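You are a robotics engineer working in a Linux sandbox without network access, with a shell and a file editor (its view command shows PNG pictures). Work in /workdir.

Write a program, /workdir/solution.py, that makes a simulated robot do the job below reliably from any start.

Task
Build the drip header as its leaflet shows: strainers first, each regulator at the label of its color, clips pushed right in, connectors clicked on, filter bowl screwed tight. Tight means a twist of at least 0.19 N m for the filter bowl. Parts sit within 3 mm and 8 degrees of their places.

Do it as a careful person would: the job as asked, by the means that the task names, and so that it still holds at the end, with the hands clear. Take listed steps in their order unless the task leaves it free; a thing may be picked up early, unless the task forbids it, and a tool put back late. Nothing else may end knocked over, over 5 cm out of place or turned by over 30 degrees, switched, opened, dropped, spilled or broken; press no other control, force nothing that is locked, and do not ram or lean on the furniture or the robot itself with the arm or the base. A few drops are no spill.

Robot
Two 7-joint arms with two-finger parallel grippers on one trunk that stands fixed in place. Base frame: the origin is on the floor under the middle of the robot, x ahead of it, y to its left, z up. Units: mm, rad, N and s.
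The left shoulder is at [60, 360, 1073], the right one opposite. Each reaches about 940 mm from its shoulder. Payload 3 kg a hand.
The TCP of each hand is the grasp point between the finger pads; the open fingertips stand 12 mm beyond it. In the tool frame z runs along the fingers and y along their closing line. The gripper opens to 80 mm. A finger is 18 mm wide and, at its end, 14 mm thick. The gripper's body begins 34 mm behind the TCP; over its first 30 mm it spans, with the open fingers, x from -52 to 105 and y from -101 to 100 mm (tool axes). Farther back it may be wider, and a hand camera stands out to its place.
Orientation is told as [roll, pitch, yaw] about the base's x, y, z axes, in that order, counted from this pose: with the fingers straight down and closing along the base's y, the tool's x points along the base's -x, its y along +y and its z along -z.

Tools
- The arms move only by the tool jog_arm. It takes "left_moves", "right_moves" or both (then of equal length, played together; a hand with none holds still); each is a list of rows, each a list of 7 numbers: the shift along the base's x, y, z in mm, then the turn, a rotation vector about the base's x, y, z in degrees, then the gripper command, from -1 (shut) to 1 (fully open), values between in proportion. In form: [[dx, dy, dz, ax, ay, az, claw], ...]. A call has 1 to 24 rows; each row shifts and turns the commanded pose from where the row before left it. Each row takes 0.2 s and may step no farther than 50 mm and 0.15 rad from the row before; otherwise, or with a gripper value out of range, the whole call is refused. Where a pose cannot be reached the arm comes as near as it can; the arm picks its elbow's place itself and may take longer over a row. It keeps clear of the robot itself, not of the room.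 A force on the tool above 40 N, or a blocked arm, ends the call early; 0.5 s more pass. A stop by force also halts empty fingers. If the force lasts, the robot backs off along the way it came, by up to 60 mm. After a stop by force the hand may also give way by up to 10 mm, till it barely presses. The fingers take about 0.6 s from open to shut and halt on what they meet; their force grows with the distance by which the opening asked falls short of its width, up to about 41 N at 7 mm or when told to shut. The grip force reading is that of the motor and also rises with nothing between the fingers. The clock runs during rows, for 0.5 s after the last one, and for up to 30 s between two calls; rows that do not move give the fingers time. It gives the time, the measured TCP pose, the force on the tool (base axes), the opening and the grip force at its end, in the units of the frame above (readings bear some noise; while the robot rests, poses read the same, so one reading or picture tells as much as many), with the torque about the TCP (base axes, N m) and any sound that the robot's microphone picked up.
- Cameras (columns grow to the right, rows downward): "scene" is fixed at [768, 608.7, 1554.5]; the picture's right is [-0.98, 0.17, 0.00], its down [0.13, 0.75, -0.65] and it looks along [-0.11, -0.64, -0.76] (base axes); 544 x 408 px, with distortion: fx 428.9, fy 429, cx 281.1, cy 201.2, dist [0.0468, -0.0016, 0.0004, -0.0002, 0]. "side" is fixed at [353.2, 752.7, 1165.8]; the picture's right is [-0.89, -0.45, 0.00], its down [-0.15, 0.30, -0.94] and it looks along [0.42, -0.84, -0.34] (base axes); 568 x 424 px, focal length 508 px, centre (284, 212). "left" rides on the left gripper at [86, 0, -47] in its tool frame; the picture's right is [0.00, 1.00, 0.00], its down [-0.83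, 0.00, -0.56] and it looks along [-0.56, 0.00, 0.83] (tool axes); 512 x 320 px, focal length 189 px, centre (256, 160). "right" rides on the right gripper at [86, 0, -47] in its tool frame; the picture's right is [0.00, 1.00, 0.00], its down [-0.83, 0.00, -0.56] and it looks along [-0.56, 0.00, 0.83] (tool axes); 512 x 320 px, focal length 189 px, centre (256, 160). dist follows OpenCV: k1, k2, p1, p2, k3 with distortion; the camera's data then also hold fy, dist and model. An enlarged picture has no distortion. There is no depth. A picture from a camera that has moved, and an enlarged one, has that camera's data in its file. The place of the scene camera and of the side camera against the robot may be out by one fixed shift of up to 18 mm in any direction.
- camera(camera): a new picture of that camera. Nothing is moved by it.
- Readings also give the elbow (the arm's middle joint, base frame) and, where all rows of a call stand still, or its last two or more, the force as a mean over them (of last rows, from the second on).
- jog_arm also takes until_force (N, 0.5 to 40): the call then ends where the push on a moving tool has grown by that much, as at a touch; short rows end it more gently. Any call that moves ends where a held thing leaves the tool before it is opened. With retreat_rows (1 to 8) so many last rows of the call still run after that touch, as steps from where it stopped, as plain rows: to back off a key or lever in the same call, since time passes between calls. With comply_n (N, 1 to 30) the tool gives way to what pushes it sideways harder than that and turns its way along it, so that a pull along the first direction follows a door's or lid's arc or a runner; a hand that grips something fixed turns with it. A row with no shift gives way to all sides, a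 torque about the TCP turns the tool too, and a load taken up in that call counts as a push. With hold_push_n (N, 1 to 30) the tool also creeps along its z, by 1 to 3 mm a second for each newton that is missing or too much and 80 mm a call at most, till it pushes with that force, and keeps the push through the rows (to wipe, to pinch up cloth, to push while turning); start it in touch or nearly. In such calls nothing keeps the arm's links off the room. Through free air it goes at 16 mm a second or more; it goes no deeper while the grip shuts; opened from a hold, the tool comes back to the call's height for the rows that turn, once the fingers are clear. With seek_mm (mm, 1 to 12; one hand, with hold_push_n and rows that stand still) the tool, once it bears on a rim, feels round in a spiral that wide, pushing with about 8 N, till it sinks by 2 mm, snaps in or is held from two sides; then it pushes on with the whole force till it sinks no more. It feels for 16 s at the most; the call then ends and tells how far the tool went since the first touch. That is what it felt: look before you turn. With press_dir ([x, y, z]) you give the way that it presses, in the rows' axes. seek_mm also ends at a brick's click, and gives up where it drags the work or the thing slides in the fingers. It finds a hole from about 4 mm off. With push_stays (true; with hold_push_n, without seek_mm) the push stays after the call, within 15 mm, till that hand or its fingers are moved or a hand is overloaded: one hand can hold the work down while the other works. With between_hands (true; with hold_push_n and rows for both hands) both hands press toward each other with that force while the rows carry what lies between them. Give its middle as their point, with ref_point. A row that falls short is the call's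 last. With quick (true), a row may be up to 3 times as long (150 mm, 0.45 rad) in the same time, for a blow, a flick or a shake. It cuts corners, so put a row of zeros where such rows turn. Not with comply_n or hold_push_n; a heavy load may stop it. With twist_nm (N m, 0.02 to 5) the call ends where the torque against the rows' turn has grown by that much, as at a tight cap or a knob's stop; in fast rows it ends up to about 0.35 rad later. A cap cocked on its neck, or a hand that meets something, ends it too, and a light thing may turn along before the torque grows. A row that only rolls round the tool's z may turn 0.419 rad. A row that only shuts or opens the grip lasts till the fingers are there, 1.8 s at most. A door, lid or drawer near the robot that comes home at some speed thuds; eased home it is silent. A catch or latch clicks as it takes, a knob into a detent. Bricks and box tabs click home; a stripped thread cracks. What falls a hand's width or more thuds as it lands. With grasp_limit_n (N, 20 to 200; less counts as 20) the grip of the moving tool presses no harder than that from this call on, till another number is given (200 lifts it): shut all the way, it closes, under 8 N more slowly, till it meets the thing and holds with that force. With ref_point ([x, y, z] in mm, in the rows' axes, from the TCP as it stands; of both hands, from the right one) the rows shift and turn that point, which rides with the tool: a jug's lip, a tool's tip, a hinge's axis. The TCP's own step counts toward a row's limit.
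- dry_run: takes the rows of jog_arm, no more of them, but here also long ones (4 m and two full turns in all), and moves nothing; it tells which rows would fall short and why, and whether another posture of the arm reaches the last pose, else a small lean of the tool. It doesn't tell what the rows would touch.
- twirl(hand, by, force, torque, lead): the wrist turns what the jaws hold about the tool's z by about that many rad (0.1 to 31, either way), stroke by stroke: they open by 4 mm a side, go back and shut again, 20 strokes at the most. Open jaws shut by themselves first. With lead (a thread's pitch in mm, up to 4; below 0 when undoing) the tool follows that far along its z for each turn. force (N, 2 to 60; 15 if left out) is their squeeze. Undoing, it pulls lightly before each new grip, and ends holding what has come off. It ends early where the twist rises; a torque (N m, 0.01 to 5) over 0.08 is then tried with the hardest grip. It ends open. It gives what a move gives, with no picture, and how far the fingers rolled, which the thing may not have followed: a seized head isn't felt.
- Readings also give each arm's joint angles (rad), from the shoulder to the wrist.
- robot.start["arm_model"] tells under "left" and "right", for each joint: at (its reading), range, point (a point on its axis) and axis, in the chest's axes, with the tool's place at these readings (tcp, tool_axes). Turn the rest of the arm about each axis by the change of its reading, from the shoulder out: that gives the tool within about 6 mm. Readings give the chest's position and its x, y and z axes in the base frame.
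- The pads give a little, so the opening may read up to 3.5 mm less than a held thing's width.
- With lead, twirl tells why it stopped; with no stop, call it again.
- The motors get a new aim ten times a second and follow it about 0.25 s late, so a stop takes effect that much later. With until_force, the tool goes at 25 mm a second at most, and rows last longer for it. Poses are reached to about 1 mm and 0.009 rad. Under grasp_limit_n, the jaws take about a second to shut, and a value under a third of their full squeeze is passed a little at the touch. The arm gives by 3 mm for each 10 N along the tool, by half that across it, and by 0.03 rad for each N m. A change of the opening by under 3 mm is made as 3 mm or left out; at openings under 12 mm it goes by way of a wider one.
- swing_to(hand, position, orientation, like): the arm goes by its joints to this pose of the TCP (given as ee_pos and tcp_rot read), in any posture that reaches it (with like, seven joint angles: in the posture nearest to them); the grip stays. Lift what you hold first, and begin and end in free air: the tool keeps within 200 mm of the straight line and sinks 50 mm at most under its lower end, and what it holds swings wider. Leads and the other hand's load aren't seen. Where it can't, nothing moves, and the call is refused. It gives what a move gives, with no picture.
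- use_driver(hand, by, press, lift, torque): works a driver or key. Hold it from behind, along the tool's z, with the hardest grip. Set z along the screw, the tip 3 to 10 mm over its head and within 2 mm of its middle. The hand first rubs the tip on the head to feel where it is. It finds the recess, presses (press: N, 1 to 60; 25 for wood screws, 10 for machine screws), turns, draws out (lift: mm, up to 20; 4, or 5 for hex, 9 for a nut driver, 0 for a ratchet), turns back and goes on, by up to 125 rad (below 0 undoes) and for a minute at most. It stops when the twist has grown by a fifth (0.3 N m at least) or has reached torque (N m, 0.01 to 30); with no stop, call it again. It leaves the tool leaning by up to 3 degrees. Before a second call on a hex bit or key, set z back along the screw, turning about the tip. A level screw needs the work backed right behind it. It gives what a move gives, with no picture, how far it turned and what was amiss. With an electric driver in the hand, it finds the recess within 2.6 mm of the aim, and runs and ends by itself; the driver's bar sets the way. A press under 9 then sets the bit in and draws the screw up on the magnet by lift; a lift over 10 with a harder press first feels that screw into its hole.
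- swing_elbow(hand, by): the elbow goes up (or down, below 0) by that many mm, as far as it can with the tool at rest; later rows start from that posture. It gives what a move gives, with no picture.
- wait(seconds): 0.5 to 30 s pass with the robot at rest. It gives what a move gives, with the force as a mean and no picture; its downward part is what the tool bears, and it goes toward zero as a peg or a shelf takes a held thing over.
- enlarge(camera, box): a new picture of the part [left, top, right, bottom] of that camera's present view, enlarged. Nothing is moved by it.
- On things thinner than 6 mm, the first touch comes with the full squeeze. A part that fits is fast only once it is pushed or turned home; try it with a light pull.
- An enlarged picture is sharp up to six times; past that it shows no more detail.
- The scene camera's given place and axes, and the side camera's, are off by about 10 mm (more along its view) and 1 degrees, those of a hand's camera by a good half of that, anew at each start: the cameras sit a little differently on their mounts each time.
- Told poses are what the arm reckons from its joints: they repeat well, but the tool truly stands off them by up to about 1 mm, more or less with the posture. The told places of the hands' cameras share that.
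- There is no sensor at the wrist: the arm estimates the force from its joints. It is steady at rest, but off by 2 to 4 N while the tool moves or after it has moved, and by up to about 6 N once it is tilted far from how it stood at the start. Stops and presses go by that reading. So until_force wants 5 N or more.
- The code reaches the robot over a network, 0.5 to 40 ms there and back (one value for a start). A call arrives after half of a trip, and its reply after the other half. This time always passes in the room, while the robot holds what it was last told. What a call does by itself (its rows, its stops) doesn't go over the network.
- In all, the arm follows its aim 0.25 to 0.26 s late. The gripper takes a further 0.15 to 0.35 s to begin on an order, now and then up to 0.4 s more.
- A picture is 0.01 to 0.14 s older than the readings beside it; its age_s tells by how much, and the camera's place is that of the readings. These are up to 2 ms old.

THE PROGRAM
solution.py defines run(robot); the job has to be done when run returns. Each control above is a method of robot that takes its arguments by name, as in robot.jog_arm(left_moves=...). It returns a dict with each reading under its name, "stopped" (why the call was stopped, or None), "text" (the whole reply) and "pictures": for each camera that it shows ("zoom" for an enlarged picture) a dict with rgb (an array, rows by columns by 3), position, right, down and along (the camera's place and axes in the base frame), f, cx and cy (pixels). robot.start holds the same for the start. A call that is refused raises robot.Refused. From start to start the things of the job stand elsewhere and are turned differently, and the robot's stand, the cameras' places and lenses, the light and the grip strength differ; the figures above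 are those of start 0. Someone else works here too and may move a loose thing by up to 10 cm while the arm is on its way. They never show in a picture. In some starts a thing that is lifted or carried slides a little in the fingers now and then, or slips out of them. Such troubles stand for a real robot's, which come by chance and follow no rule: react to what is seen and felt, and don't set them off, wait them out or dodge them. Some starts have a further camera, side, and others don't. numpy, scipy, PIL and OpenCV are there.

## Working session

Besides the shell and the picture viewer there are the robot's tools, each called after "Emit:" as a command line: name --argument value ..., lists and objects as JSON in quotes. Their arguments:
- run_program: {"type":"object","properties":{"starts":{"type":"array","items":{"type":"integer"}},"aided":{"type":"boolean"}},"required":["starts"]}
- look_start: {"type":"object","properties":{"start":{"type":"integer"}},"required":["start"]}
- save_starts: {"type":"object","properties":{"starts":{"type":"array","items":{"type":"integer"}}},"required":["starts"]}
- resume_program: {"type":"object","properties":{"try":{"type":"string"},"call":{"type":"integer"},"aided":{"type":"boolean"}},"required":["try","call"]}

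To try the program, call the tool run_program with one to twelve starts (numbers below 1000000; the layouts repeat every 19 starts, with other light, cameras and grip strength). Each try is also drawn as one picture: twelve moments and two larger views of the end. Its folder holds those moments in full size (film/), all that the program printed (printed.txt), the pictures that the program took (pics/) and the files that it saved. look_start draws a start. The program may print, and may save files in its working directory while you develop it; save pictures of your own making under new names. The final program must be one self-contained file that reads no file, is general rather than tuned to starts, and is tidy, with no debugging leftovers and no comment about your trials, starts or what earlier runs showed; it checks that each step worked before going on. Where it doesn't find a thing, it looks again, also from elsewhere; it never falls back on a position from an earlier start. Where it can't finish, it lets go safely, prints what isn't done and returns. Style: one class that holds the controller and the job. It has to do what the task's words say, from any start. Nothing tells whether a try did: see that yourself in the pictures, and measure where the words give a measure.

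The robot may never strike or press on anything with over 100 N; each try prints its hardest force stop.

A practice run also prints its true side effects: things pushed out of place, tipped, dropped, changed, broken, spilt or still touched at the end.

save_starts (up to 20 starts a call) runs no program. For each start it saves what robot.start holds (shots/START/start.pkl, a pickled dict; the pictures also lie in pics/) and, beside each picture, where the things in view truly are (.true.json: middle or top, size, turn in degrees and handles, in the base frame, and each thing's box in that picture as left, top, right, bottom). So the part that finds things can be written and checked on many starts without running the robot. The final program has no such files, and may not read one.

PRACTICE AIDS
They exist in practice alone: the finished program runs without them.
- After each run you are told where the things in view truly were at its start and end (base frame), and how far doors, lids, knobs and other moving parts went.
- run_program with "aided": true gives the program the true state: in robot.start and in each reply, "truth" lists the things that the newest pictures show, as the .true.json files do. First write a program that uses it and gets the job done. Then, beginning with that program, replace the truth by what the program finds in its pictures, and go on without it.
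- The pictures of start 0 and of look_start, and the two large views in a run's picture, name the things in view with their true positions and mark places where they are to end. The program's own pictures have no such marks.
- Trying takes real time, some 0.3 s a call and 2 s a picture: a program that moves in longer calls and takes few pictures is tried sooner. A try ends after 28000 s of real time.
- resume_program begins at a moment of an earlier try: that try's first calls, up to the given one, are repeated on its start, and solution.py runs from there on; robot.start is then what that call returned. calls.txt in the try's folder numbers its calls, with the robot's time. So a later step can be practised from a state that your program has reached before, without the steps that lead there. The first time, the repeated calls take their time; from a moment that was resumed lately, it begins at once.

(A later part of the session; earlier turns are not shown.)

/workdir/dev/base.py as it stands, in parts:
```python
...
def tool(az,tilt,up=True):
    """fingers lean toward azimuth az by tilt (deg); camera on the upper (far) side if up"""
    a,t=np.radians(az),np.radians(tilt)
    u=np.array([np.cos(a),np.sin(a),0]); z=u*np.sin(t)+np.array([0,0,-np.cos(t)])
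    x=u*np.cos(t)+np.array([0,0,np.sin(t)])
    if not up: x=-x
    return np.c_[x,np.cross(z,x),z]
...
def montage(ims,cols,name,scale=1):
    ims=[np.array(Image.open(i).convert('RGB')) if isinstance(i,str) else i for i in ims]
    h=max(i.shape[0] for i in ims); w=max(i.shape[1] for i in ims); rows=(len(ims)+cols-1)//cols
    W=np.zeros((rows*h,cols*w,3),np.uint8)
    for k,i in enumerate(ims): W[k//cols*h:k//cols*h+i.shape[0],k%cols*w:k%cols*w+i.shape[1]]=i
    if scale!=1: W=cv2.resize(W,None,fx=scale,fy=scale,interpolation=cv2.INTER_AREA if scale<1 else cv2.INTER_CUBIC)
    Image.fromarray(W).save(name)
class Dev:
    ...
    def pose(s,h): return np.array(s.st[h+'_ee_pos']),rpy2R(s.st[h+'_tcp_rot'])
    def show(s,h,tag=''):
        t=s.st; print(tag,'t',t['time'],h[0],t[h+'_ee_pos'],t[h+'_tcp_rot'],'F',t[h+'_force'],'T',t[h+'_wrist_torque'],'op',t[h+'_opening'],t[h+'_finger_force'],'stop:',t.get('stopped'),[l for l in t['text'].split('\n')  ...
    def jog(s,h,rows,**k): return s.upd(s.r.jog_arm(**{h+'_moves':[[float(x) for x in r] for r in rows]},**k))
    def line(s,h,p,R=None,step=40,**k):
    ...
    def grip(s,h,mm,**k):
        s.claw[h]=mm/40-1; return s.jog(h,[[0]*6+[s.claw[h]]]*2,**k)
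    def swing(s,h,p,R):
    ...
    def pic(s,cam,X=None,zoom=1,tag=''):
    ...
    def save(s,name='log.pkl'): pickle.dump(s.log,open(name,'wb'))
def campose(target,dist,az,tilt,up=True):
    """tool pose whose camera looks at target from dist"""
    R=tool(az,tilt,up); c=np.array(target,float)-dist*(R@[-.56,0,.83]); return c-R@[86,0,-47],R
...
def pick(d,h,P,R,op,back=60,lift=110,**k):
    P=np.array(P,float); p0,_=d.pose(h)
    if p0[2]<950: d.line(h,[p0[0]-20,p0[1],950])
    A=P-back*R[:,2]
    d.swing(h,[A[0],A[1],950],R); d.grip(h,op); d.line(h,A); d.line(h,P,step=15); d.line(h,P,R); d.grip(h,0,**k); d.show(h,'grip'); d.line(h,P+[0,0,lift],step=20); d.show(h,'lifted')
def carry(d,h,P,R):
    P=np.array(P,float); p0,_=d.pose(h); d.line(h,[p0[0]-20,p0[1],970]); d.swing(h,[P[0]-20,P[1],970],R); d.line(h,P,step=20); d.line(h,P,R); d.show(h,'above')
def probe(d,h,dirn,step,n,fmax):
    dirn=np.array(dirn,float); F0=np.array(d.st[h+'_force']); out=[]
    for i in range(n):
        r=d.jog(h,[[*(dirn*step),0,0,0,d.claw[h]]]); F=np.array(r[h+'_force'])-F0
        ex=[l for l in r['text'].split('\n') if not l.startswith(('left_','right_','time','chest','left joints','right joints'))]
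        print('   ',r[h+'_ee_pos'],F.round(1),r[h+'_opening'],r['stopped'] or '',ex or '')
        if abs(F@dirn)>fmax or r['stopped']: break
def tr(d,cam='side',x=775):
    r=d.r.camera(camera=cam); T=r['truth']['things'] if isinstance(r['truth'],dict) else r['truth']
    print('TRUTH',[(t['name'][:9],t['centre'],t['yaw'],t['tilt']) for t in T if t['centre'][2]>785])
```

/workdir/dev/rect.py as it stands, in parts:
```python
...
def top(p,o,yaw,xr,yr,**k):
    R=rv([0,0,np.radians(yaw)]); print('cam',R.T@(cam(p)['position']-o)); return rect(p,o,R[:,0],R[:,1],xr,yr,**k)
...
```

View /workdir/m1.png

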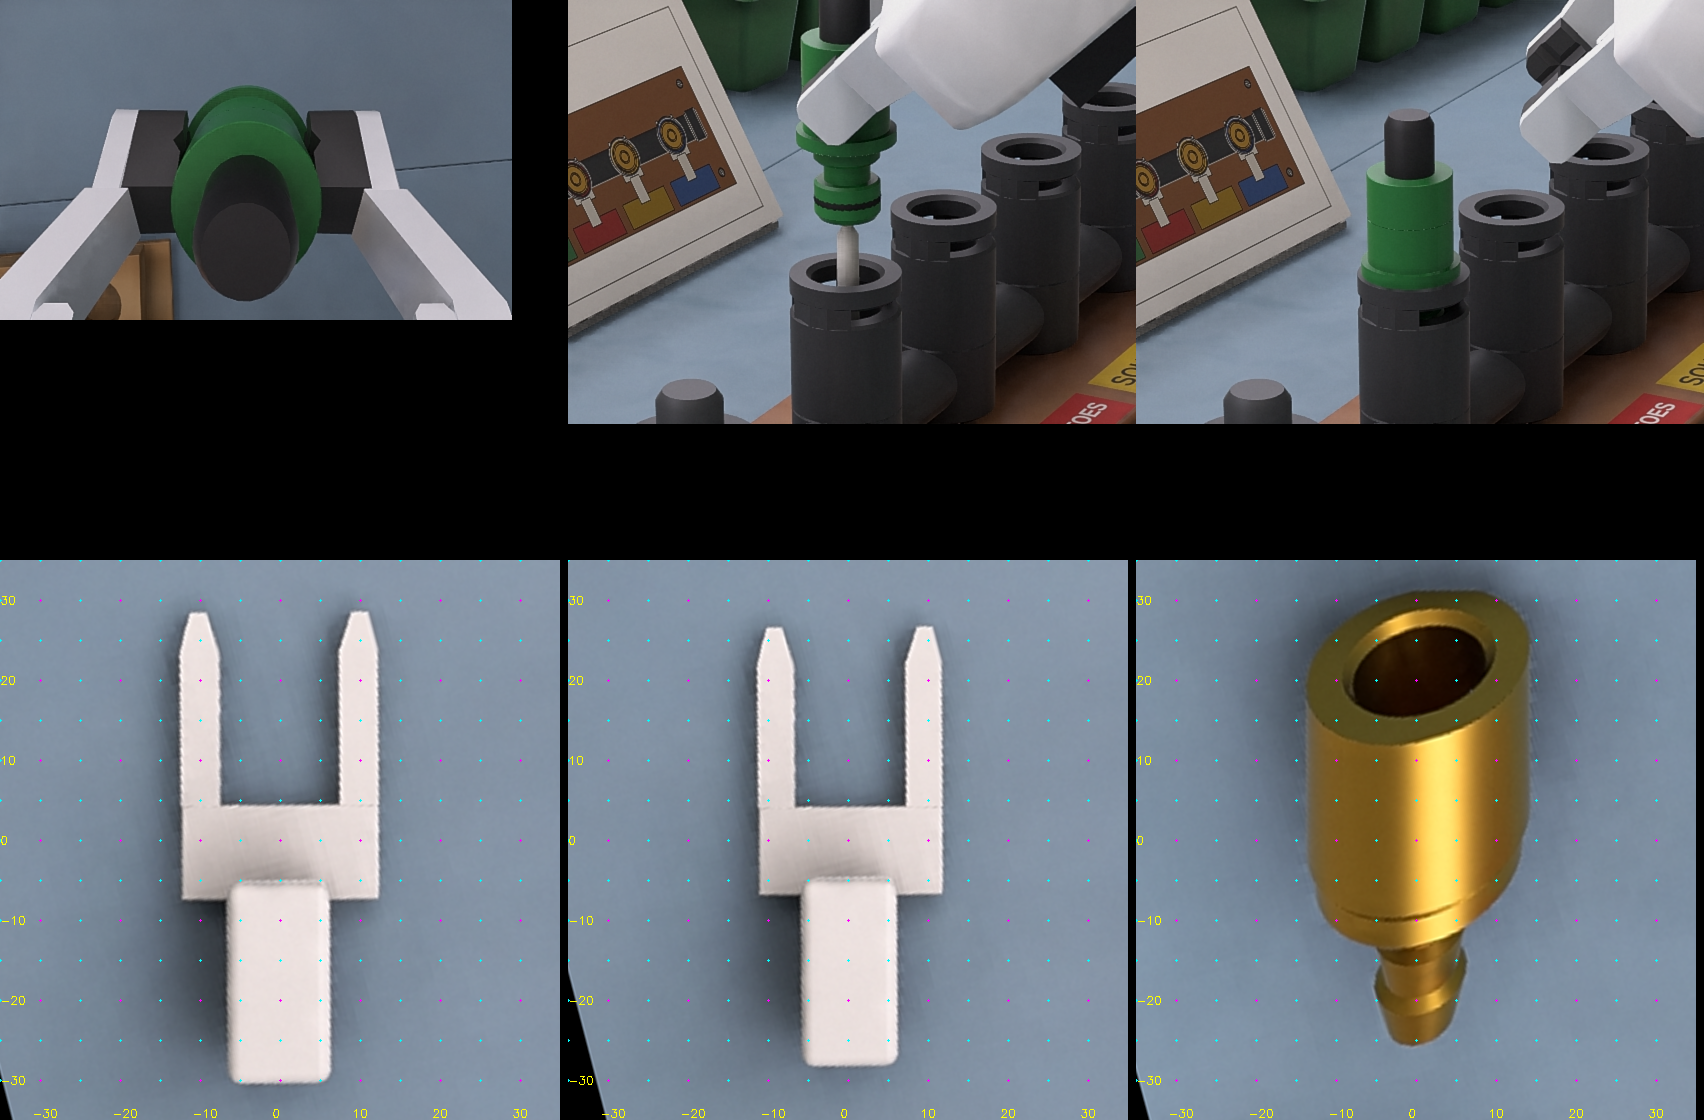

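```bash
cd /workdir; cat > solution.py <<'E'
import sys; sys.path.insert(0,'/workdir/dev')
from base import *
def run(robot):
    d=Dev(robot); h='right'
    d.swing(h,[450,-400,1050],tool(0,20))
    h='left'
    u=np.array([.839,-.545,0])
    pick(d,h,np.array([599,5,756.5])-20*u,tool(-33,30),34)
    d.pic(h,d.pose(h)[0]+[0,0,-10],2.5);  d.pic('side',d.pose(h)[0]+[0,0,-10],6)
    carry(d,h,[775-20-28.5-22,-5,740+77.3+16.5],tool(0,30))
    d.pic(h,[755,-5,820],2.5); d.pic('side',[755,-5,820],6)
    probe(d,h,[1,0,0],2,32,30)
    d.pic(h,[755,-5,820],2.5); d.pic('side',[755,-5,820],6)
    d.grip(h,34); d.show(h); d.line(h,d.pose(h)[0]+[-40,0,60]); tr(d)
    d.swing(h,[450,400,1050],tool(0,20))
    h='right'
    u=np.array([np.cos(np.radians(105)),np.sin(np.radians(105)),0])
    pick(d,h,np.array([613,-266,756.5])+7*u,tool(105,45),46)
    d.pic(h,d.pose(h)[0],2.5)
    v=np.array([np.cos(np.radians(25)),np.sin(np.radians(25)),0])
    montage([l['rgb'] for l in d.log],4,'a.png')
    d.save()
E
```

```text
(no output)
```

Emit:
resume_program --try "008_start0" --call 67 --aided true

```text
start 0: the program ran to its end; ended at 128 s after 54 calls; force stops 0; side effects: drip connector is still touched; picture: runs/009_start0/film.png
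truly, at the start (base frame, mm): mesh strainer middle [715.0, 183.0, 769.0], turned -63.0 degrees; green flow regulator middle [877.0, -457.0, 777.0], turned -88.0 degrees; locking clip middle [592.0, 121.0, 749.0], turned -57.0 degrees; mesh strainer middle [607.0, 186.0, 769.0], turned 81.0 degrees; red flow regulator middle [723.0, -318.0, 781.0], turned -90.0 degrees; locking clip middle [599.0, 5.0, 749.0], turned -123.0 degrees; mesh strainer middle [653.0, 240.0, 769.0], turned 64.0 degrees; yellow flow regulator middle [787.0, -318.0, 781.0], turned -90.0 degrees; locking clip middle [618.0, -90.0, 749.0], turned 16.0 degrees; mesh strainer middle [621.0, 308.0, 769.0], turned -49.0 degrees; blue flow regulator middle [723.0, -382.0, 781.0], turned -90.0 degrees; locking clip middle [615.0, -186.0, 749.0], turned 68.0 degrees; filter screen middle [725.0, 282.0, 770.0], turned -137.0 degrees; hose connector middle [707.0, -256.0, 753.0], turned 77.0 degrees; hose connector middle [634.0, -339.0, 753.0], turned 130.0 degrees; hose connector middle [613.0, -266.0, 753.0], turned 15.0 degrees
truly, at the end (base frame, mm): mesh strainer middle [775.0, -6.0, 813.0], turned -73.0 degrees; green flow regulator middle [776.0, -5.0, 840.0], turned -58.0 degrees; locking clip middle [592.0, 121.0, 749.0], turned -57.0 degrees; mesh strainer middle [607.0, 186.0, 769.0], turned 81.0 degrees; red flow regulator middle [741.0, -354.0, 769.0], turned -149.0 degrees; locking clip middle [763.0, -6.0, 825.0], turned -90.0 degrees; mesh strainer middle [653.0, 240.0, 769.0], turned 64.0 degrees; yellow flow regulator middle [787.0, -318.0, 781.0], turned -90.0 degrees; locking clip middle [618.0, -90.0, 749.0], turned 16.0 degrees; mesh strainer middle [621.0, 308.0, 769.0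], turned -49.0 degrees; blue flow regulator middle [722.0, -383.0, 781.0], turned -91.0 degrees; locking clip middle [615.0, -186.0, 749.0], turned 68.0 degrees; filter screen middle [725.0, 282.0, 770.0], turned -137.0 degrees; hose connector middle [707.0, -256.0, 753.0], turned 77.0 degrees; hose connector middle [634.0, -350.0, 753.0], turned 120.0 degrees; hose connector middle [612.0, -264.0, 865.0], turned 15.0 degrees
grip t 82.7 l [581.4, 15.8, 756.8] [-0.004, 0.525, 2.565] F [0.7, 1.5, -1.1] T [0.02, 0.21, -0.35] op 11.2 41.5 stop: None []
lifted t 84.4 l [582.1, 15.7, 866.1] [-0.004, 0.525, 2.565] F [0.6, 0.7, -0.9] T [0.14, 0.14, -0.39] op 11.2 41.4 stop: None []
above t 90.3 l [704.7, -4.8, 832.7] [-0.002, 0.525, -3.141] F [1.1, 0.5, 0.3] T [0.18, 0.24, -0.06] op 11.2 41.1 stop: None []
    [706.5, -5.4, 832.5] [-0.3  0.7  0.6] 11.2  
    [708.7, -4.7, 832.4] [-1.1 -0.4 -1.1] 11.2  
    [710.6, -5.0, 832.4] [-1.6 -0.1 -0.5] 11.2  
    [712.5, -5.3, 833.4] [-0.9  0.5 -0.5] 11.2  
    [714.8, -4.6, 833.4] [ 0.9 -0.5 -0.7] 11.2  
    [716.6, -4.8, 833.3] [ 0.   0.1 -1.1] 11.2  
    [718.5, -5.1, 832.8] [ 0.7 -0.7  0.8] 11.2  
    [721.2, -5.0, 833.5] [ 0.5  1.  -0.4] 11.2  
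    [723.2, -5.2, 833.0] [ 1.7 -0.8 -0.7] 11.2  
    [725.2, -4.5, 833.0] [ 0.1 -1.7  0.1] 11.2  
    [727.0, -4.9, 833.1] [-0.3 -0.9  0.7] 11.2  
    [729.2, -5.1, 833.2] [-1.3  0.1  0.1] 11.2  
    [731.3, -4.6, 833.2] [-0.8  0.1 -0.1] 11.2  
    [733.0, -5.1, 832.9] [-0.5  1.4  0.3] 11.2  
    [734.6, -5.5, 833.2] [-1.3 -0.5  0.2] 11.2  
    [736.9, -4.3, 832.8] [-0.3 -0.8 -0.6] 11.2  
    [738.8, -4.8, 832.8] [-0.3 -1.3  0.7] 11.2  
    [740.9, -5.2, 832.7] [-1.2  0.8  0.2] 11.2  
    [742.0, -5.2, 833.0] [-3.4 -1.   0.6] 11.2  
    [742.1, -5.2, 832.9] [-10.9   0.8   0.1] 11.2  
    [742.1, -5.4, 832.9] [-14.5   1.6   1. ] 11.2  
    [742.2, -5.6, 832.9] [-20.7   3.8   2.2] 11.2  
    [742.2, -5.8, 833.1] [-27.    4.7   2.8] 11.2  
    [742.3, -6.0, 833.1] [-32.8   5.4   3.9] 11.2  
 t 110.2 l [742.1, -5.7, 833.4] [-0.007, 0.513, 3.14] F [0.4, -0.2, 1.0] T [0.29, 0.24, -0.03] op 34.2 0.1 stop: None []
TRUTH [('mesh stra', [775.0, -6.0, 813.0], -73.0, 0), ('green flo', [776.0, -5.0, 840.0], -58.0, 0), ('locking c', [763.0, -6.0, 825.0], -90.0, 3)]
grip t 126.1 r [611.0, -261.0, 755.0] [0.0, 0.808, -1.302] F [0.3, 2.2, 2.7] T [-0.22, 0.08, -0.08] op 26.2 41.6 stop: None []
lifted t 127.9 r [610.7, -259.1, 866.9] [-0.002, 0.808, -1.302] F [0.0, -1.9, -0.8] T [0.19, 0.04, -0.2] op 26.2 41.1 stop: None []
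```

```bash
cd /workdir; tail -3 runs/009_start0/calls.txt; python3 - <<'E'
import sys; sys.path.insert(0,'/workdir/dev')
from base import *
montage(['runs/009_start0/a.png'],1,'m1.png',.7)
E
cat > solution.py <<'E'
import sys; sys.path.insert(0,'/workdir/dev')
from base import *
def run(robot):
    d=Dev(robot); h='right'; d.claw[h]=-1
    v=np.array([np.cos(np.radians(25)),np.sin(np.radians(25)),0])
    carry(d,h,np.array([775,-5,740+137+15+6])-2.5*v,tool(25,45))
    d.pic('side',[775,-5,880],6)
    probe(d,h,[0,0,-1],2,32,33)
    d.pic('side',[775,-5,860],6)
    d.grip(h,46); d.show(h); d.line(h,d.pose(h)[0]+[-40,-20,60]); tr(d)
    d.pic('side',[775,-5,860],6)
    d.swing(h,[450,-400,1050],tool(0,20))
    h='left'
    pick(d,h,[725,282,740+45],tool(-5,45),50)
    d.pic(h,d.pose(h)[0],2.5)
    carry(d,h,[775,85,740+83+45+6],tool(-25,45))
    probe(d,h,[0,0,-1],3,15,25)
    d.grip(h,50); d.show(h); d.line(h,d.pose(h)[0]+[-40,20,60]); tr(d)
    d.pic('side',[775,85,830],6)
    p,R=campose([915,245,765],220,-5,34); d.swing(h,p,R); d.pic(h,[915,245,765],2.5,'bowl')
    montage([l['rgb'] for l in d.log],3,'a.png',.7)
    d.save()
E
```

```text
119 126.1 s jog_arm
120 127.9 s jog_arm
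121 127.9 s enlarge
```

View /workdir/m1.png

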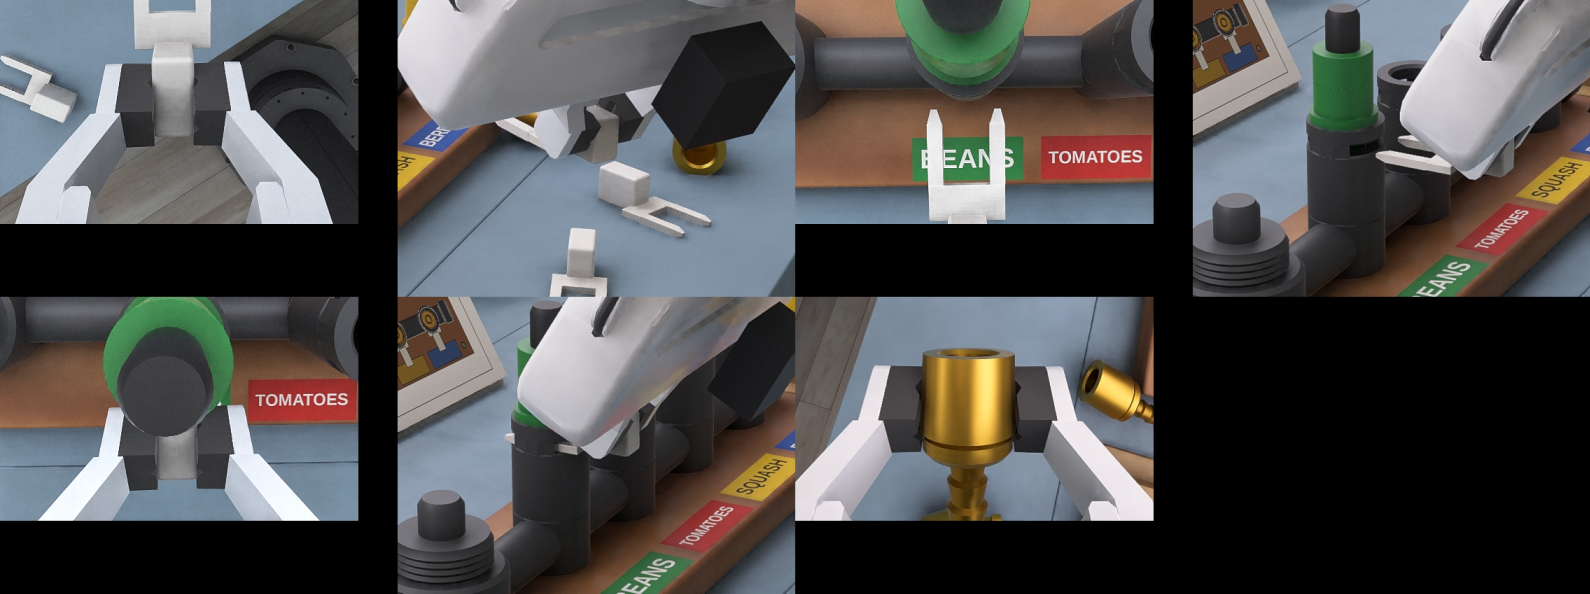

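```bash
cd /workdir; sed -i "s/-2.5\*v,tool(25,45))/-2.5*v,tool(25,45,False)); d.pic(h,[775,-5,880],2.5)/" solution.py
```

```text
(no output)
```

Emit:
resume_program --try "009_start0" --call 120 --aided true

```text
start 0: the program ran to its end; ended at 191 s after 67 calls; force stops 0; side effects: none; picture: runs/010_start0/film.png
truly, at the start (base frame, mm): mesh strainer middle [715.0, 183.0, 769.0], turned -63.0 degrees; green flow regulator middle [877.0, -457.0, 777.0], turned -88.0 degrees; locking clip middle [592.0, 121.0, 749.0], turned -57.0 degrees; mesh strainer middle [607.0, 186.0, 769.0], turned 81.0 degrees; red flow regulator middle [723.0, -318.0, 781.0], turned -90.0 degrees; locking clip middle [599.0, 5.0, 749.0], turned -123.0 degrees; mesh strainer middle [653.0, 240.0, 769.0], turned 64.0 degrees; yellow flow regulator middle [787.0, -318.0, 781.0], turned -90.0 degrees; locking clip middle [618.0, -90.0, 749.0], turned 16.0 degrees; mesh strainer middle [621.0, 308.0, 769.0], turned -49.0 degrees; blue flow regulator middle [723.0, -382.0, 781.0], turned -90.0 degrees; locking clip middle [615.0, -186.0, 749.0], turned 68.0 degrees; filter screen middle [725.0, 282.0, 770.0], turned -137.0 degrees; hose connector middle [707.0, -256.0, 753.0], turned 77.0 degrees; hose connector middle [634.0, -339.0, 753.0], turned 130.0 degrees; hose connector middle [613.0, -266.0, 753.0], turned 15.0 degrees
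truly, at the end (base frame, mm): green flow regulator middle [776.0, -4.0, 840.0], turned -58.0 degrees; locking clip middle [592.0, 121.0, 749.0], turned -57.0 degrees; mesh strainer middle [607.0, 186.0, 769.0], turned 81.0 degrees; red flow regulator middle [741.0, -354.0, 769.0], turned -149.0 degrees; locking clip middle [763.0, -5.0, 825.0], turned -89.0 degrees; mesh strainer middle [653.0, 240.0, 769.0], turned 64.0 degrees; yellow flow regulator middle [787.0, -318.0, 781.0], turned -90.0 degrees; locking clip middle [618.0, -90.0, 749.0], turned 16.0 degrees; mesh strainer middle [621.0, 308.0, 769.0], turned -49.0 degrees; blue flow regulator middle [722.0, -383.0, 781.0], turned -91.0 degrees; locking clip middle [615.0, -186.0, 749.0], turned 68.0 degrees; filter screen middle [775.0, 84.0, 838.0], turned -159.0 degrees; hose connector middle [707.0, -256.0, 753.0], turned 77.0 degrees; hose connector middle [634.0, -350.0, 753.0], turned 120.0 degrees; hose connector middle [776.0, -4.0, 881.0], turned 114.0 degrees; hose connector middle [720.0, -541.0, 753.0], turned 172.0 degrees
  [772.9, -5.8, 887.0] [-0.2 -1.   4.2] 26.2  
    [773.1, -5.6, 886.1] [ 0.  -2.6  5.6] 26.2  
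    [772.9, -5.8, 882.0] [ 0.7 -0.7  0.8] 26.2  
    [772.9, -5.7, 881.9] [-0.9 -1.5  4.6] 26.2  
    [772.9, -5.7, 881.5] [-1.1 -2.   5.8] 26.2  
    [772.9, -5.7, 881.2] [-1.5 -2.3  8.3] 26.2  
    [772.9, -5.7, 880.7] [-2.2 -2.7 11.2] 26.2  
    [773.0, -5.7, 880.3] [-2.5 -2.9 12.9] 26.2  
    [773.0, -5.7, 879.8] [-3.2 -3.4 16. ] 26.2  
    [772.8, -5.5, 879.3] [-3.2 -4.1 17. ] 26.2  
    [773.3, -5.3, 875.8] [-0.8 -1.6 15.3] 26.2  ['heard: snap']
    [773.3, -5.3, 875.8] [-1.1 -1.2 17.3] 26.2  
    [773.3, -5.3, 875.8] [-2.1 -2.6 21.3] 26.2  
    [773.3, -5.2, 875.7] [-3.1 -2.8 24. ] 26.2  
    [773.3, -5.2, 875.7] [-3.2 -3.  25.3] 26.2  
    [773.4, -5.2, 875.5] [-4.1 -3.4 28.3] 26.2  
    [773.5, -5.1, 875.5] [-4.9 -4.2 31.3] 26.2  
    [773.5, -5.1, 875.4] [-5.8 -4.6 34.1] 26.2  
 t 154.4 r [773.8, -5.1, 875.4] [0.0, -0.81, 0.435] F [-1.7, 0.9, -0.3] T [0.01, -0.09, -0.14] op 46.1 0.1 stop: None []
TRUTH [('green flo', [776.0, -4.0, 840.0], -58.0, 0), ('locking c', [763.0, -5.0, 825.0], -89.0, 3), ('hose conn', [776.0, -4.0, 881.0], 114.0, 0)]
grip t 170.0 l [724.5, 281.7, 784.6] [0.002, 0.79, 3.058] F [2.4, -0.5, -0.4] T [0.22, 0.17, -0.03] op 28.2 40.8 stop: None []
lifted t 171.8 l [725.1, 282.2, 895.0] [0.002, 0.789, 3.058] F [1.6, 0.2, -1.7] T [0.17, 0.18, -0.19] op 28.2 40.4 stop: None []
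above t 176.5 l [775.2, 85.3, 874.3] [0.0, 0.778, 2.702] F [1.9, 1.6, 0.2] T [0.17, 0.44, -0.27] op 28.2 41.4 stop: None []
    [775.2, 85.4, 871.4] [-1.1 -1.6 -1.1] 28.2  
    [775.2, 85.2, 868.1] [-0.1 -1.9 -1. ] 28.2  
    [774.8, 85.1, 865.1] [-1.1  0.2  0.2] 28.2  
    [774.8, 85.4, 862.2] [-0.9 -1.5 -0.7] 28.2  
    [774.8, 85.6, 858.7] [-0.3 -0.1 -0.5] 28.2  
    [775.0, 85.3, 856.3] [-0.2 -0.2 -1.3] 28.2  
    [775.1, 85.3, 853.3] [-0.3 -0.1 -0.5] 28.2  
    [775.0, 85.3, 852.5] [-0.9  0.4  2.2] 28.2  
    [775.0, 85.2, 852.5] [-2.3  1.   6.3] 28.2  
    [774.9, 85.2, 852.4] [-1.4  1.7 12.5] 28.2  
    [775.0, 85.1, 852.4] [-4.7  2.6 17. ] 28.2  
    [775.0, 85.1, 852.4] [-3.5  2.5 21.3] 28.2  
    [775.1, 85.0, 852.3] [-5.   2.1 26.1] 28.2  
 t 188.3 l [775.4, 85.0, 852.2] [-0.002, 0.799, 2.702] F [1.6, 0.9, 0.6] T [0.18, 0.26, -0.25] op 50.2 0.0 stop: None []
TRUTH [('green flo', [776.0, -4.0, 840.0], -58.0, 0), ('locking c', [763.0, -5.0, 825.0], -89.0, 3), ('filter sc', [775.0, 84.0, 838.0], -159.0, 0), ('drip head', [1041.0, -30.0, 873.0], -94.0, 0)]
```

```bash
cd /workdir/dev; tail -5 ../runs/010_start0/calls.txt; python3 - <<'E'
from rect import *
L=pickle.load(open('/workdir/runs/010_start0/log.pkl','rb'))
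ims=[L[0]['rgb'],L[3]['rgb'],L[4]['rgb'],L[5]['rgb'],top(L[6],[894,274,766],-32-90,(-45,45),(-10,100),s=4,gam=1.3)]
montage(ims,3,'/workdir/m1.png',.9)
E
```

```text
183 189.4 s jog_arm
184 189.5 s camera
185 189.5 s enlarge
186 191.3 s swing_to
187 191.3 s enlarge
cam [ 14.87  31.96 226.67]
```

View /workdir/m1.png

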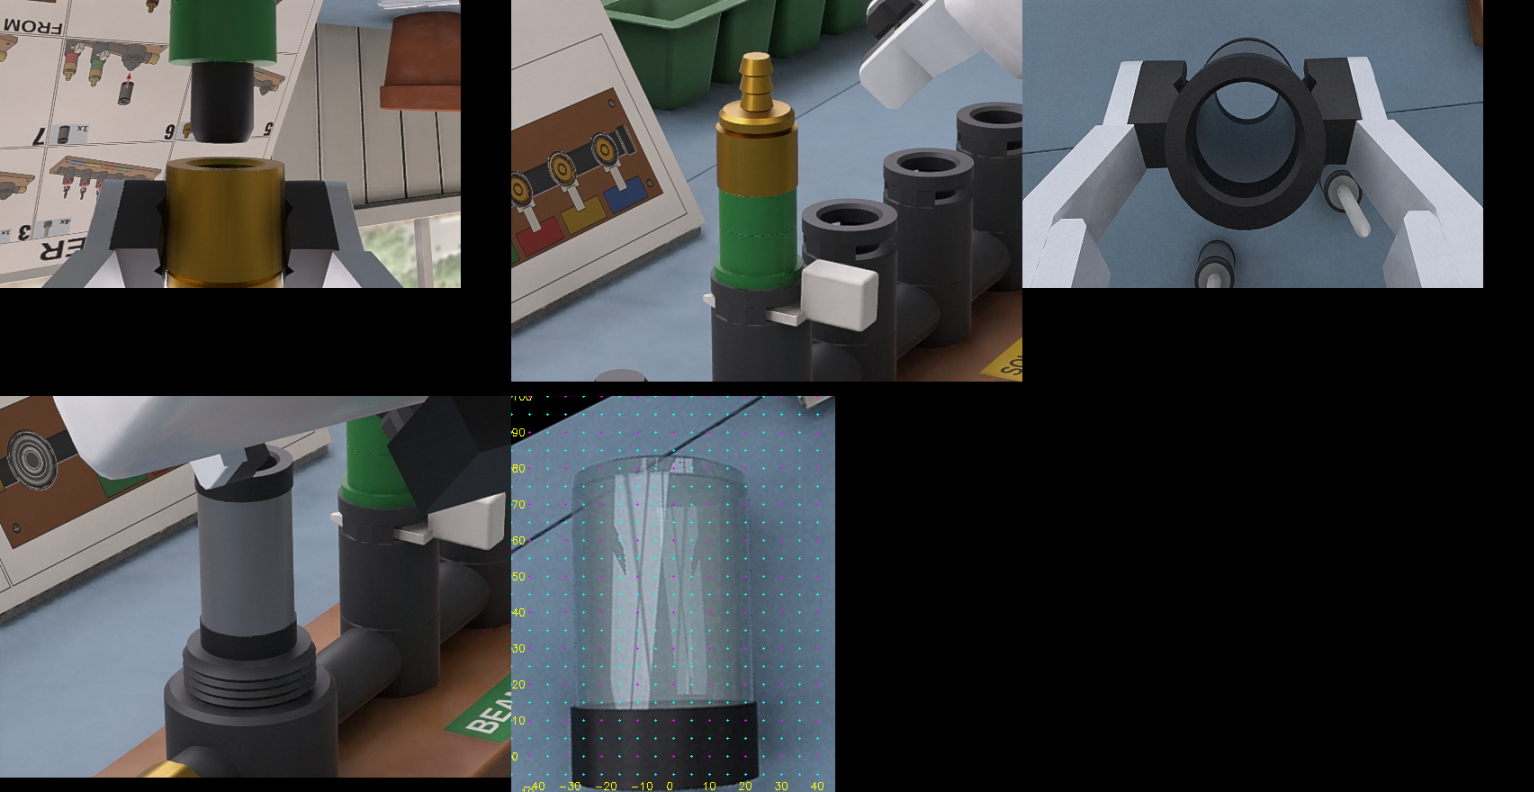

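```bash
cd /workdir; cat > solution.py <<'E'
import sys; sys.path.insert(0,'/workdir/dev')
from base import *
U=lambda a:np.array([np.cos(np.radians(a)),np.sin(np.radians(a)),0])
def run(robot):
    d=Dev(robot); h='left'
    B=np.array([890.1,279.1,766])
    pick(d,h,B+12*U(-31),tool(-31,45),76,lift=60)
    Q=np.array([690,430,766.])
    d.line(h,Q+[0,0,60],tool(59,45)); d.line(h,Q+[0,0,.5],step=10); d.show(h); d.grip(h,76); d.line(h,Q+[0,0,120]); 
    p,R=campose(Q+30*U(59),220,10,34); d.swing(h,p+[0,0,30],R); d.pic(h,Q+30*U(59),2.5,'bowl')
    pick(d,h,Q+56*U(59),tool(-121,45),76)
    d.pic(h)
    carry(d,h,np.array([775,85,740+128+68+8]),tool(-30,45,False)); d.pic(h,[775,85,880],1.5); d.pic('side',[775,85,880],4)
    probe(d,h,[0,0,-1],10,6,8)
    probe(d,h,[0,0,-1],2,12,10)
    d.pic('side',[775,85,830],5)
    montage([l['rgb'] for l in d.log],3,'a.png',.8)
    d.save()
E
```

```text
(no output)
```

Emit:
resume_program --try "010_start0" --call 186 --aided true

```text
start 0: the program ran to its end; ended at 254 s after 40 calls; force stops 0; side effects: drip screen is still touched; picture: runs/011_start0/film.png
truly, at the start (base frame, mm): mesh strainer middle [715.0, 183.0, 769.0], turned -63.0 degrees; green flow regulator middle [877.0, -457.0, 777.0], turned -88.0 degrees; locking clip middle [592.0, 121.0, 749.0], turned -57.0 degrees; mesh strainer middle [607.0, 186.0, 769.0], turned 81.0 degrees; red flow regulator middle [723.0, -318.0, 781.0], turned -90.0 degrees; locking clip middle [599.0, 5.0, 749.0], turned -123.0 degrees; mesh strainer middle [653.0, 240.0, 769.0], turned 64.0 degrees; yellow flow regulator middle [787.0, -318.0, 781.0], turned -90.0 degrees; locking clip middle [618.0, -90.0, 749.0], turned 16.0 degrees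; mesh strainer middle [621.0, 308.0, 769.0], turned -49.0 degrees; blue flow regulator middle [723.0, -382.0, 781.0], turned -90.0 degrees; locking clip middle [615.0, -186.0, 749.0], turned 68.0 degrees; filter screen middle [725.0, 282.0, 770.0], turned -137.0 degrees; hose connector middle [707.0, -256.0, 753.0], turned 77.0 degrees; hose connector middle [634.0, -339.0, 753.0], turned 130.0 degrees; hose connector middle [613.0, -266.0, 753.0], turned 15.0 degrees
truly, at the end (base frame, mm): green flow regulator middle [776.0, -4.0, 840.0], turned -58.0 degrees; locking clip middle [592.0, 121.0, 749.0], turned -57.0 degrees; mesh strainer middle [607.0, 186.0, 769.0], turned 81.0 degrees; red flow regulator middle [741.0, -354.0, 769.0], turned -149.0 degrees; locking clip middle [763.0, -5.0, 825.0], turned -89.0 degrees; mesh strainer middle [653.0, 240.0, 769.0], turned 64.0 degrees; yellow flow regulator middle [787.0, -318.0, 781.0], turned -90.0 degrees; locking clip middle [618.0, -90.0, 749.0], turned 16.0 degrees; mesh strainer middle [621.0, 308.0, 769.0], turned -49.0 degrees; blue flow regulator middle [722.0, -383.0, 781.0], turned -91.0 degrees; locking clip middle [615.0, -186.0, 749.0], turned 68.0 degrees; filter screen middle [776.0, 84.0, 838.0], turned -159.0 degrees; hose connector middle [707.0, -256.0, 753.0], turned 77.0 degrees; hose connector middle [634.0, -350.0, 753.0], turned 120.0 degrees; hose connector middle [776.0, -4.0, 881.0], turned 114.0 degrees; hose connector middle [720.0, -541.0, 753.0], turned 172.0 degrees
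grip t 206.9 l [899.7, 272.1, 765.3] [0.0, 0.786, 2.599] F [0.6, 0.7, 0.2] T [0.32, 0.32, -0.33] op 51.5 41.4 stop: None []
lifted t 208.3 l [901.1, 273.8, 826.3] [0.0, 0.784, 2.599] F [1.4, 1.1, -0.9] T [0.06, 0.24, -0.38] op 51.5 40.9 stop: None []
 t 213.7 l [690.4, 429.8, 766.2] [0.003, 0.792, -2.107] F [0.8, -0.1, 0.3] T [0.11, 0.24, -0.04] op 51.5 41.0 stop: None []
no ik [np.float64(740.6933471152529), np.float64(514.3678974955882), 950]
grip t 236.1 l [719.0, 474.4, 770.6] [0.075, 0.655, 2.45] F [4.4, -0.6, 9.7] T [0.13, 0.66, -0.13] op 14.1 41.0 stop: None []
lifted t 237.8 l [717.6, 479.6, 870.4] [0.07, 0.66, 2.447] F [0.8, 0.6, -0.2] T [0.2, 0.33, -0.26] op 0.0 31.8 stop: None []
above t 245.7 l [775.2, 85.6, 943.5] [0.002, -0.787, -0.517] F [2.5, 1.8, -0.3] T [-0.02, 0.27, -0.43] op 0.0 32.1 stop: None []
    [774.9, 85.2, 933.8] [-1.5 -0.9  0. ] 0.0  
    [775.3, 85.5, 923.8] [-1.5 -0.4 -0.6] 0.0  
    [775.1, 85.5, 913.3] [-0.4 -0.9  0.6] 0.0  
    [775.3, 85.8, 903.7] [-0.7  0.9 -0.9] 0.0  
    [775.3, 85.6, 893.9] [-3.   0.4  0.2] 0.0  
    [775.3, 85.6, 883.4] [-2.  -1.8  1.1] 0.0  
    [775.4, 85.6, 882.7] [1.7 0.2 2.8] 0.0  
    [775.5, 85.6, 882.7] [1.1 0.7 4.4] 0.0  
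    [775.9, 85.3, 882.8] [0.1 1.1 9. ] 0.0  
    [775.4, 85.6, 882.7] [ 0.1  1.6 10. ] 0.0  
    [775.8, 85.4, 882.8] [-1.8  2.2 13.3] 0.0
```

```bash
cd /workdir/dev; grep -n -E "enlarge|swing" ../runs/011_start0/calls.txt | tail -8; python3 - <<'E'
from rect import *
L=pickle.load(open('/workdir/runs/011_start0/log.pkl','rb'))
montage([top(L[0],[690,430,766],59-90,(-45,45),(-25,85),s=4,gam=1.3)],1,'/workdir/m1.png')
st=pickle.load(open('/workdir/shots/0/start.pkl','rb')); K=Kin(st,'left')
U=lambda a:np.array([np.cos(np.radians(a)),np.sin(np.radians(a)),0])
P=np.array([690,430,766.])+56*U(59)
for t in(10,20,30,45):
  for dz in(0,180):
    print(t,dz,[K.ik(P+[0,0,dz],tool(-121,t),[.3,.4,0,1.5,0,1,q7]) for q7 in(-3,1.5)])
E
```

```text
186:186 191.3 s swing_to
188:188 199.7 s swing_to
199:199 223.2 s swing_to
200:200 223.2 s enlarge
210:210 244.1 s swing_to
213:213 245.8 s enlarge
214:214 245.8 s enlarge
226:226 254.1 s enlarge
cam [ -0.35  28.44 257.57]
10 0 [(array([-1.13,  1.7 ,  1.49,  1.49, -1.54,  1.5 , -3.62]), False), (array([-0.17,  0.86, -0.03,  1.57,  0.21,  0.84,  0.69]), True)]
10 180 [(array([-1.08,  1.7 ,  1.88,  1.49, -1.56,  1.88, -3.62]), False), (array([-0.14,  0.56, -0.08,  1.57,  0.19,  1.13,  0.73]), True)]
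20 0 [(array([-1.12,  1.7 ,  1.58,  1.39, -1.44,  1.56, -3.62]), False), (array([-0.23,  0.93, -0.01,  1.42,  0.29,  1.06,  0.62]), True)]
20 180 [(array([-1.03,  1.7 ,  1.97,  1.37, -1.48,  1.94, -3.62]), False), (array([-0.2 ,  0.65, -0.05,  1.42,  0.28,  1.34,  0.68]), True)]
30 0 [(array([-1.09,  1.7 ,  1.68,  1.29, -1.34,  1.65, -3.62]), False), (array([-0.28,  1.03,  0.02,  1.23,  0.35,  1.29,  0.59]), True)]
30 180 [(array([-0.97,  1.7 ,  2.08,  1.25, -1.41,  2.01, -3.62]), False), (array([-0.26,  0.76, -0.03,  1.24,  0.36,  1.54,  0.66]), True)]
45 0 [(array([-1.04,  1.7 ,  1.84,  1.15, -1.22,  1.78, -3.62]), False), (array([-0.35,  1.29,  0.06,  0.79,  0.42,  1.68,  0.62]), True)]
45 180 [(array([-0.89,  1.7 ,  2.25,  1.12, -1.33,  2.11, -3.62]), False), (array([-0.35,  0.99,  0.03,  0.89,  0.48,  1.88,  0.7 ]), True)]
```

View /workdir/m1.png

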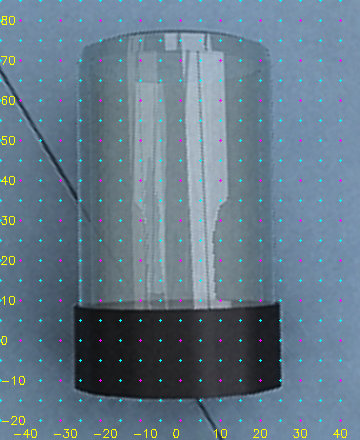

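```bash
cd /workdir; cat > solution.py <<'E'
import sys; sys.path.insert(0,'/workdir/dev')
from base import *
U=lambda a:np.array([np.cos(np.radians(a)),np.sin(np.radians(a)),0])
def run(robot):
    d=Dev(robot); h='left'
    Q=np.array([690,430,765.5])-U(-31)
    pick(d,h,Q+56*U(59),tool(-121,30),76)
    d.pic(h)
    carry(d,h,np.array([775,85,740+128+68+8]),tool(-30,60,False)); d.pic(h,[775,85,880],1.5); d.pic('side',[775,85,880],4)
    probe(d,h,[0,0,-1],10,6,8)
    probe(d,h,[0,0,-1],2,12,10)
    d.pic('side',[775,85,830],5)
    montage([l['rgb'] for l in d.log],4,'a.png',.8)
    d.save()
E
```

```text
(no output)
```

Emit:
resume_program --try "011_start0" --call 199 --aided true

```text
start 0: the program ran to its end; ended at 257 s after 32 calls; force stops 0; side effects: drip bowl is still touched; picture: runs/012_start0/film.png
truly, at the start (base frame, mm): mesh strainer middle [715.0, 183.0, 769.0], turned -63.0 degrees; green flow regulator middle [877.0, -457.0, 777.0], turned -88.0 degrees; locking clip middle [592.0, 121.0, 749.0], turned -57.0 degrees; mesh strainer middle [607.0, 186.0, 769.0], turned 81.0 degrees; red flow regulator middle [723.0, -318.0, 781.0], turned -90.0 degrees; locking clip middle [599.0, 5.0, 749.0], turned -123.0 degrees; mesh strainer middle [653.0, 240.0, 769.0], turned 64.0 degrees; yellow flow regulator middle [787.0, -318.0, 781.0], turned -90.0 degrees; locking clip middle [618.0, -90.0, 749.0], turned 16.0 degrees; mesh strainer middle [621.0, 308.0, 769.0], turned -49.0 degrees; blue flow regulator middle [723.0, -382.0, 781.0], turned -90.0 degrees; locking clip middle [615.0, -186.0, 749.0], turned 68.0 degrees; filter screen middle [725.0, 282.0, 770.0], turned -137.0 degrees; hose connector middle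 [707.0, -256.0, 753.0], turned 77.0 degrees; hose connector middle [634.0, -339.0, 753.0], turned 130.0 degrees; hose connector middle [613.0, -266.0, 753.0], turned 15.0 degrees
truly, at the end (base frame, mm): green flow regulator middle [776.0, -4.0, 840.0], turned -58.0 degrees; locking clip middle [592.0, 121.0, 749.0], turned -57.0 degrees; mesh strainer middle [607.0, 186.0, 769.0], turned 81.0 degrees; red flow regulator middle [741.0, -354.0, 769.0], turned -149.0 degrees; locking clip middle [763.0, -5.0, 825.0], turned -89.0 degrees; mesh strainer middle [653.0, 240.0, 769.0], turned 64.0 degrees; yellow flow regulator middle [787.0, -318.0, 781.0], turned -90.0 degrees; locking clip middle [618.0, -90.0, 749.0], turned 16.0 degrees; mesh strainer middle [621.0, 308.0, 769.0], turned -49.0 degrees; blue flow regulator middle [722.0, -383.0, 781.0], turned -91.0 degrees; locking clip middle [615.0, -186.0, 749.0], turned 68.0 degrees; filter screen middle [775.0, 84.0, 838.0], turned -159.0 degrees; hose connector middle [707.0, -256.0, 753.0], turned 77.0 degrees; hose connector middle [634.0, -350.0, 753.0], turned 120.0 degrees; hose connector middle [776.0, -4.0, 881.0], turned 114.0 degrees; hose connector middle [720.0, -541.0, 753.0], turned 172.0 degrees
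grip t 236.6 l [717.9, 478.8, 766.3] [0.006, 0.524, 1.032] F [-1.0, 1.1, 0.6] T [-0.13, 0.19, -0.09] op 48.3 40.5 stop: None []
lifted t 238.4 l [717.2, 478.7, 875.0] [0.006, 0.524, 1.032] F [-0.2, 1.9, 0.8] T [-0.12, 0.06, -0.2] op 48.3 40.6 stop: None []
above t 245.0 l [775.1, 84.9, 943.8] [0.0, -1.046, -0.525] F [1.1, 1.7, -1.3] T [0.08, 0.01, -0.25] op 48.3 40.5 stop: None []
    [775.2, 85.2, 934.1] [ 2.  -0.3 -0.7] 48.3  
    [775.0, 85.3, 924.1] [ 1.4 -1.6  0.5] 48.3  
    [775.3, 85.0, 914.1] [ 0.1 -0.1 -0.5] 48.3  
    [775.3, 85.1, 904.2] [ 0.7 -0.2  1.5] 48.3  
    [775.2, 85.0, 893.8] [ 1.3  0.2 -1.4] 48.3  
    [775.1, 85.3, 883.8] [1.4 0.4 0. ] 48.3  
    [775.1, 85.3, 881.2] [-0.4 -0.6  1.1] 48.3  
    [775.2, 85.2, 880.1] [-0.2 -0.8  1.7] 48.3  
    [775.2, 85.1, 877.8] [-1.7 -1.4  0.7] 48.3  
    [775.4, 85.1, 876.3] [-1.3 -1.3 -0.2] 48.3  
    [774.9, 85.3, 873.1] [-0.5 -0.9 -0.7] 48.3  
    [775.2, 85.4, 872.0] [-0.2 -0.6  1. ] 48.3  
    [774.3, 85.6, 870.4] [-4.6 -0.8  1.3] 48.3  
    [774.3, 85.6, 870.4] [-5.5 -0.6  5.8] 48.0  
    [774.3, 85.6, 870.4] [-6.  -0.6  9.1] 48.0  
    [774.3, 85.6, 870.4] [-6.3 -0.6 12.6] 48.0
```

```bash
cd /workdir; tail -2 runs/012_start0/calls.txt; cat > solution.py <<'E'
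import sys; sys.path.insert(0,'/workdir/dev')
from base import *
def run(robot):
    d=Dev(robot); h='left'; d.claw[h]=-1
    d.jog(h,[[0,0,5,0,0,0,-1]]); d.show(h)
    def turn(deg,dz=0,n=None,**k):
        n=n or int(np.ceil(abs(deg)/7.5)); return d.jog(h,[[0,0,dz/n,0,0,deg/n,d.claw[h]]]*n,**k)
    turn(-40,-.3,twist_nm=.5); d.show(h,'s')
    for i in range(22):
        d.grip(h,62); turn(60); d.line(h,[775,85,d.pose(h)[0][2]],tool(-10,60,False)); d.grip(h,0); T0=d.st[h+'_wrist_torque']
        d.jog(h,[[0,0,-2,0,0,0,-1]])
        r=turn(-60,-.5,twist_nm=.5); print(i,r[h+'_ee_pos'],r[h+'_tcp_rot'],r[h+'_force'],T0,r[h+'_wrist_torque'],r[h+'_opening'],r['stopped'],[l for l in r['text'].split('\n') if 'heard' in l])
        if r['stopped']: break
    d.show(h)
    d.pic('side',[775,85,830],5)
    montage([l['rgb'] for l in d.log],4,'a.png',.8)
    d.save()
E
```

```text
230 256.8 s jog_arm
231 256.8 s enlarge
```

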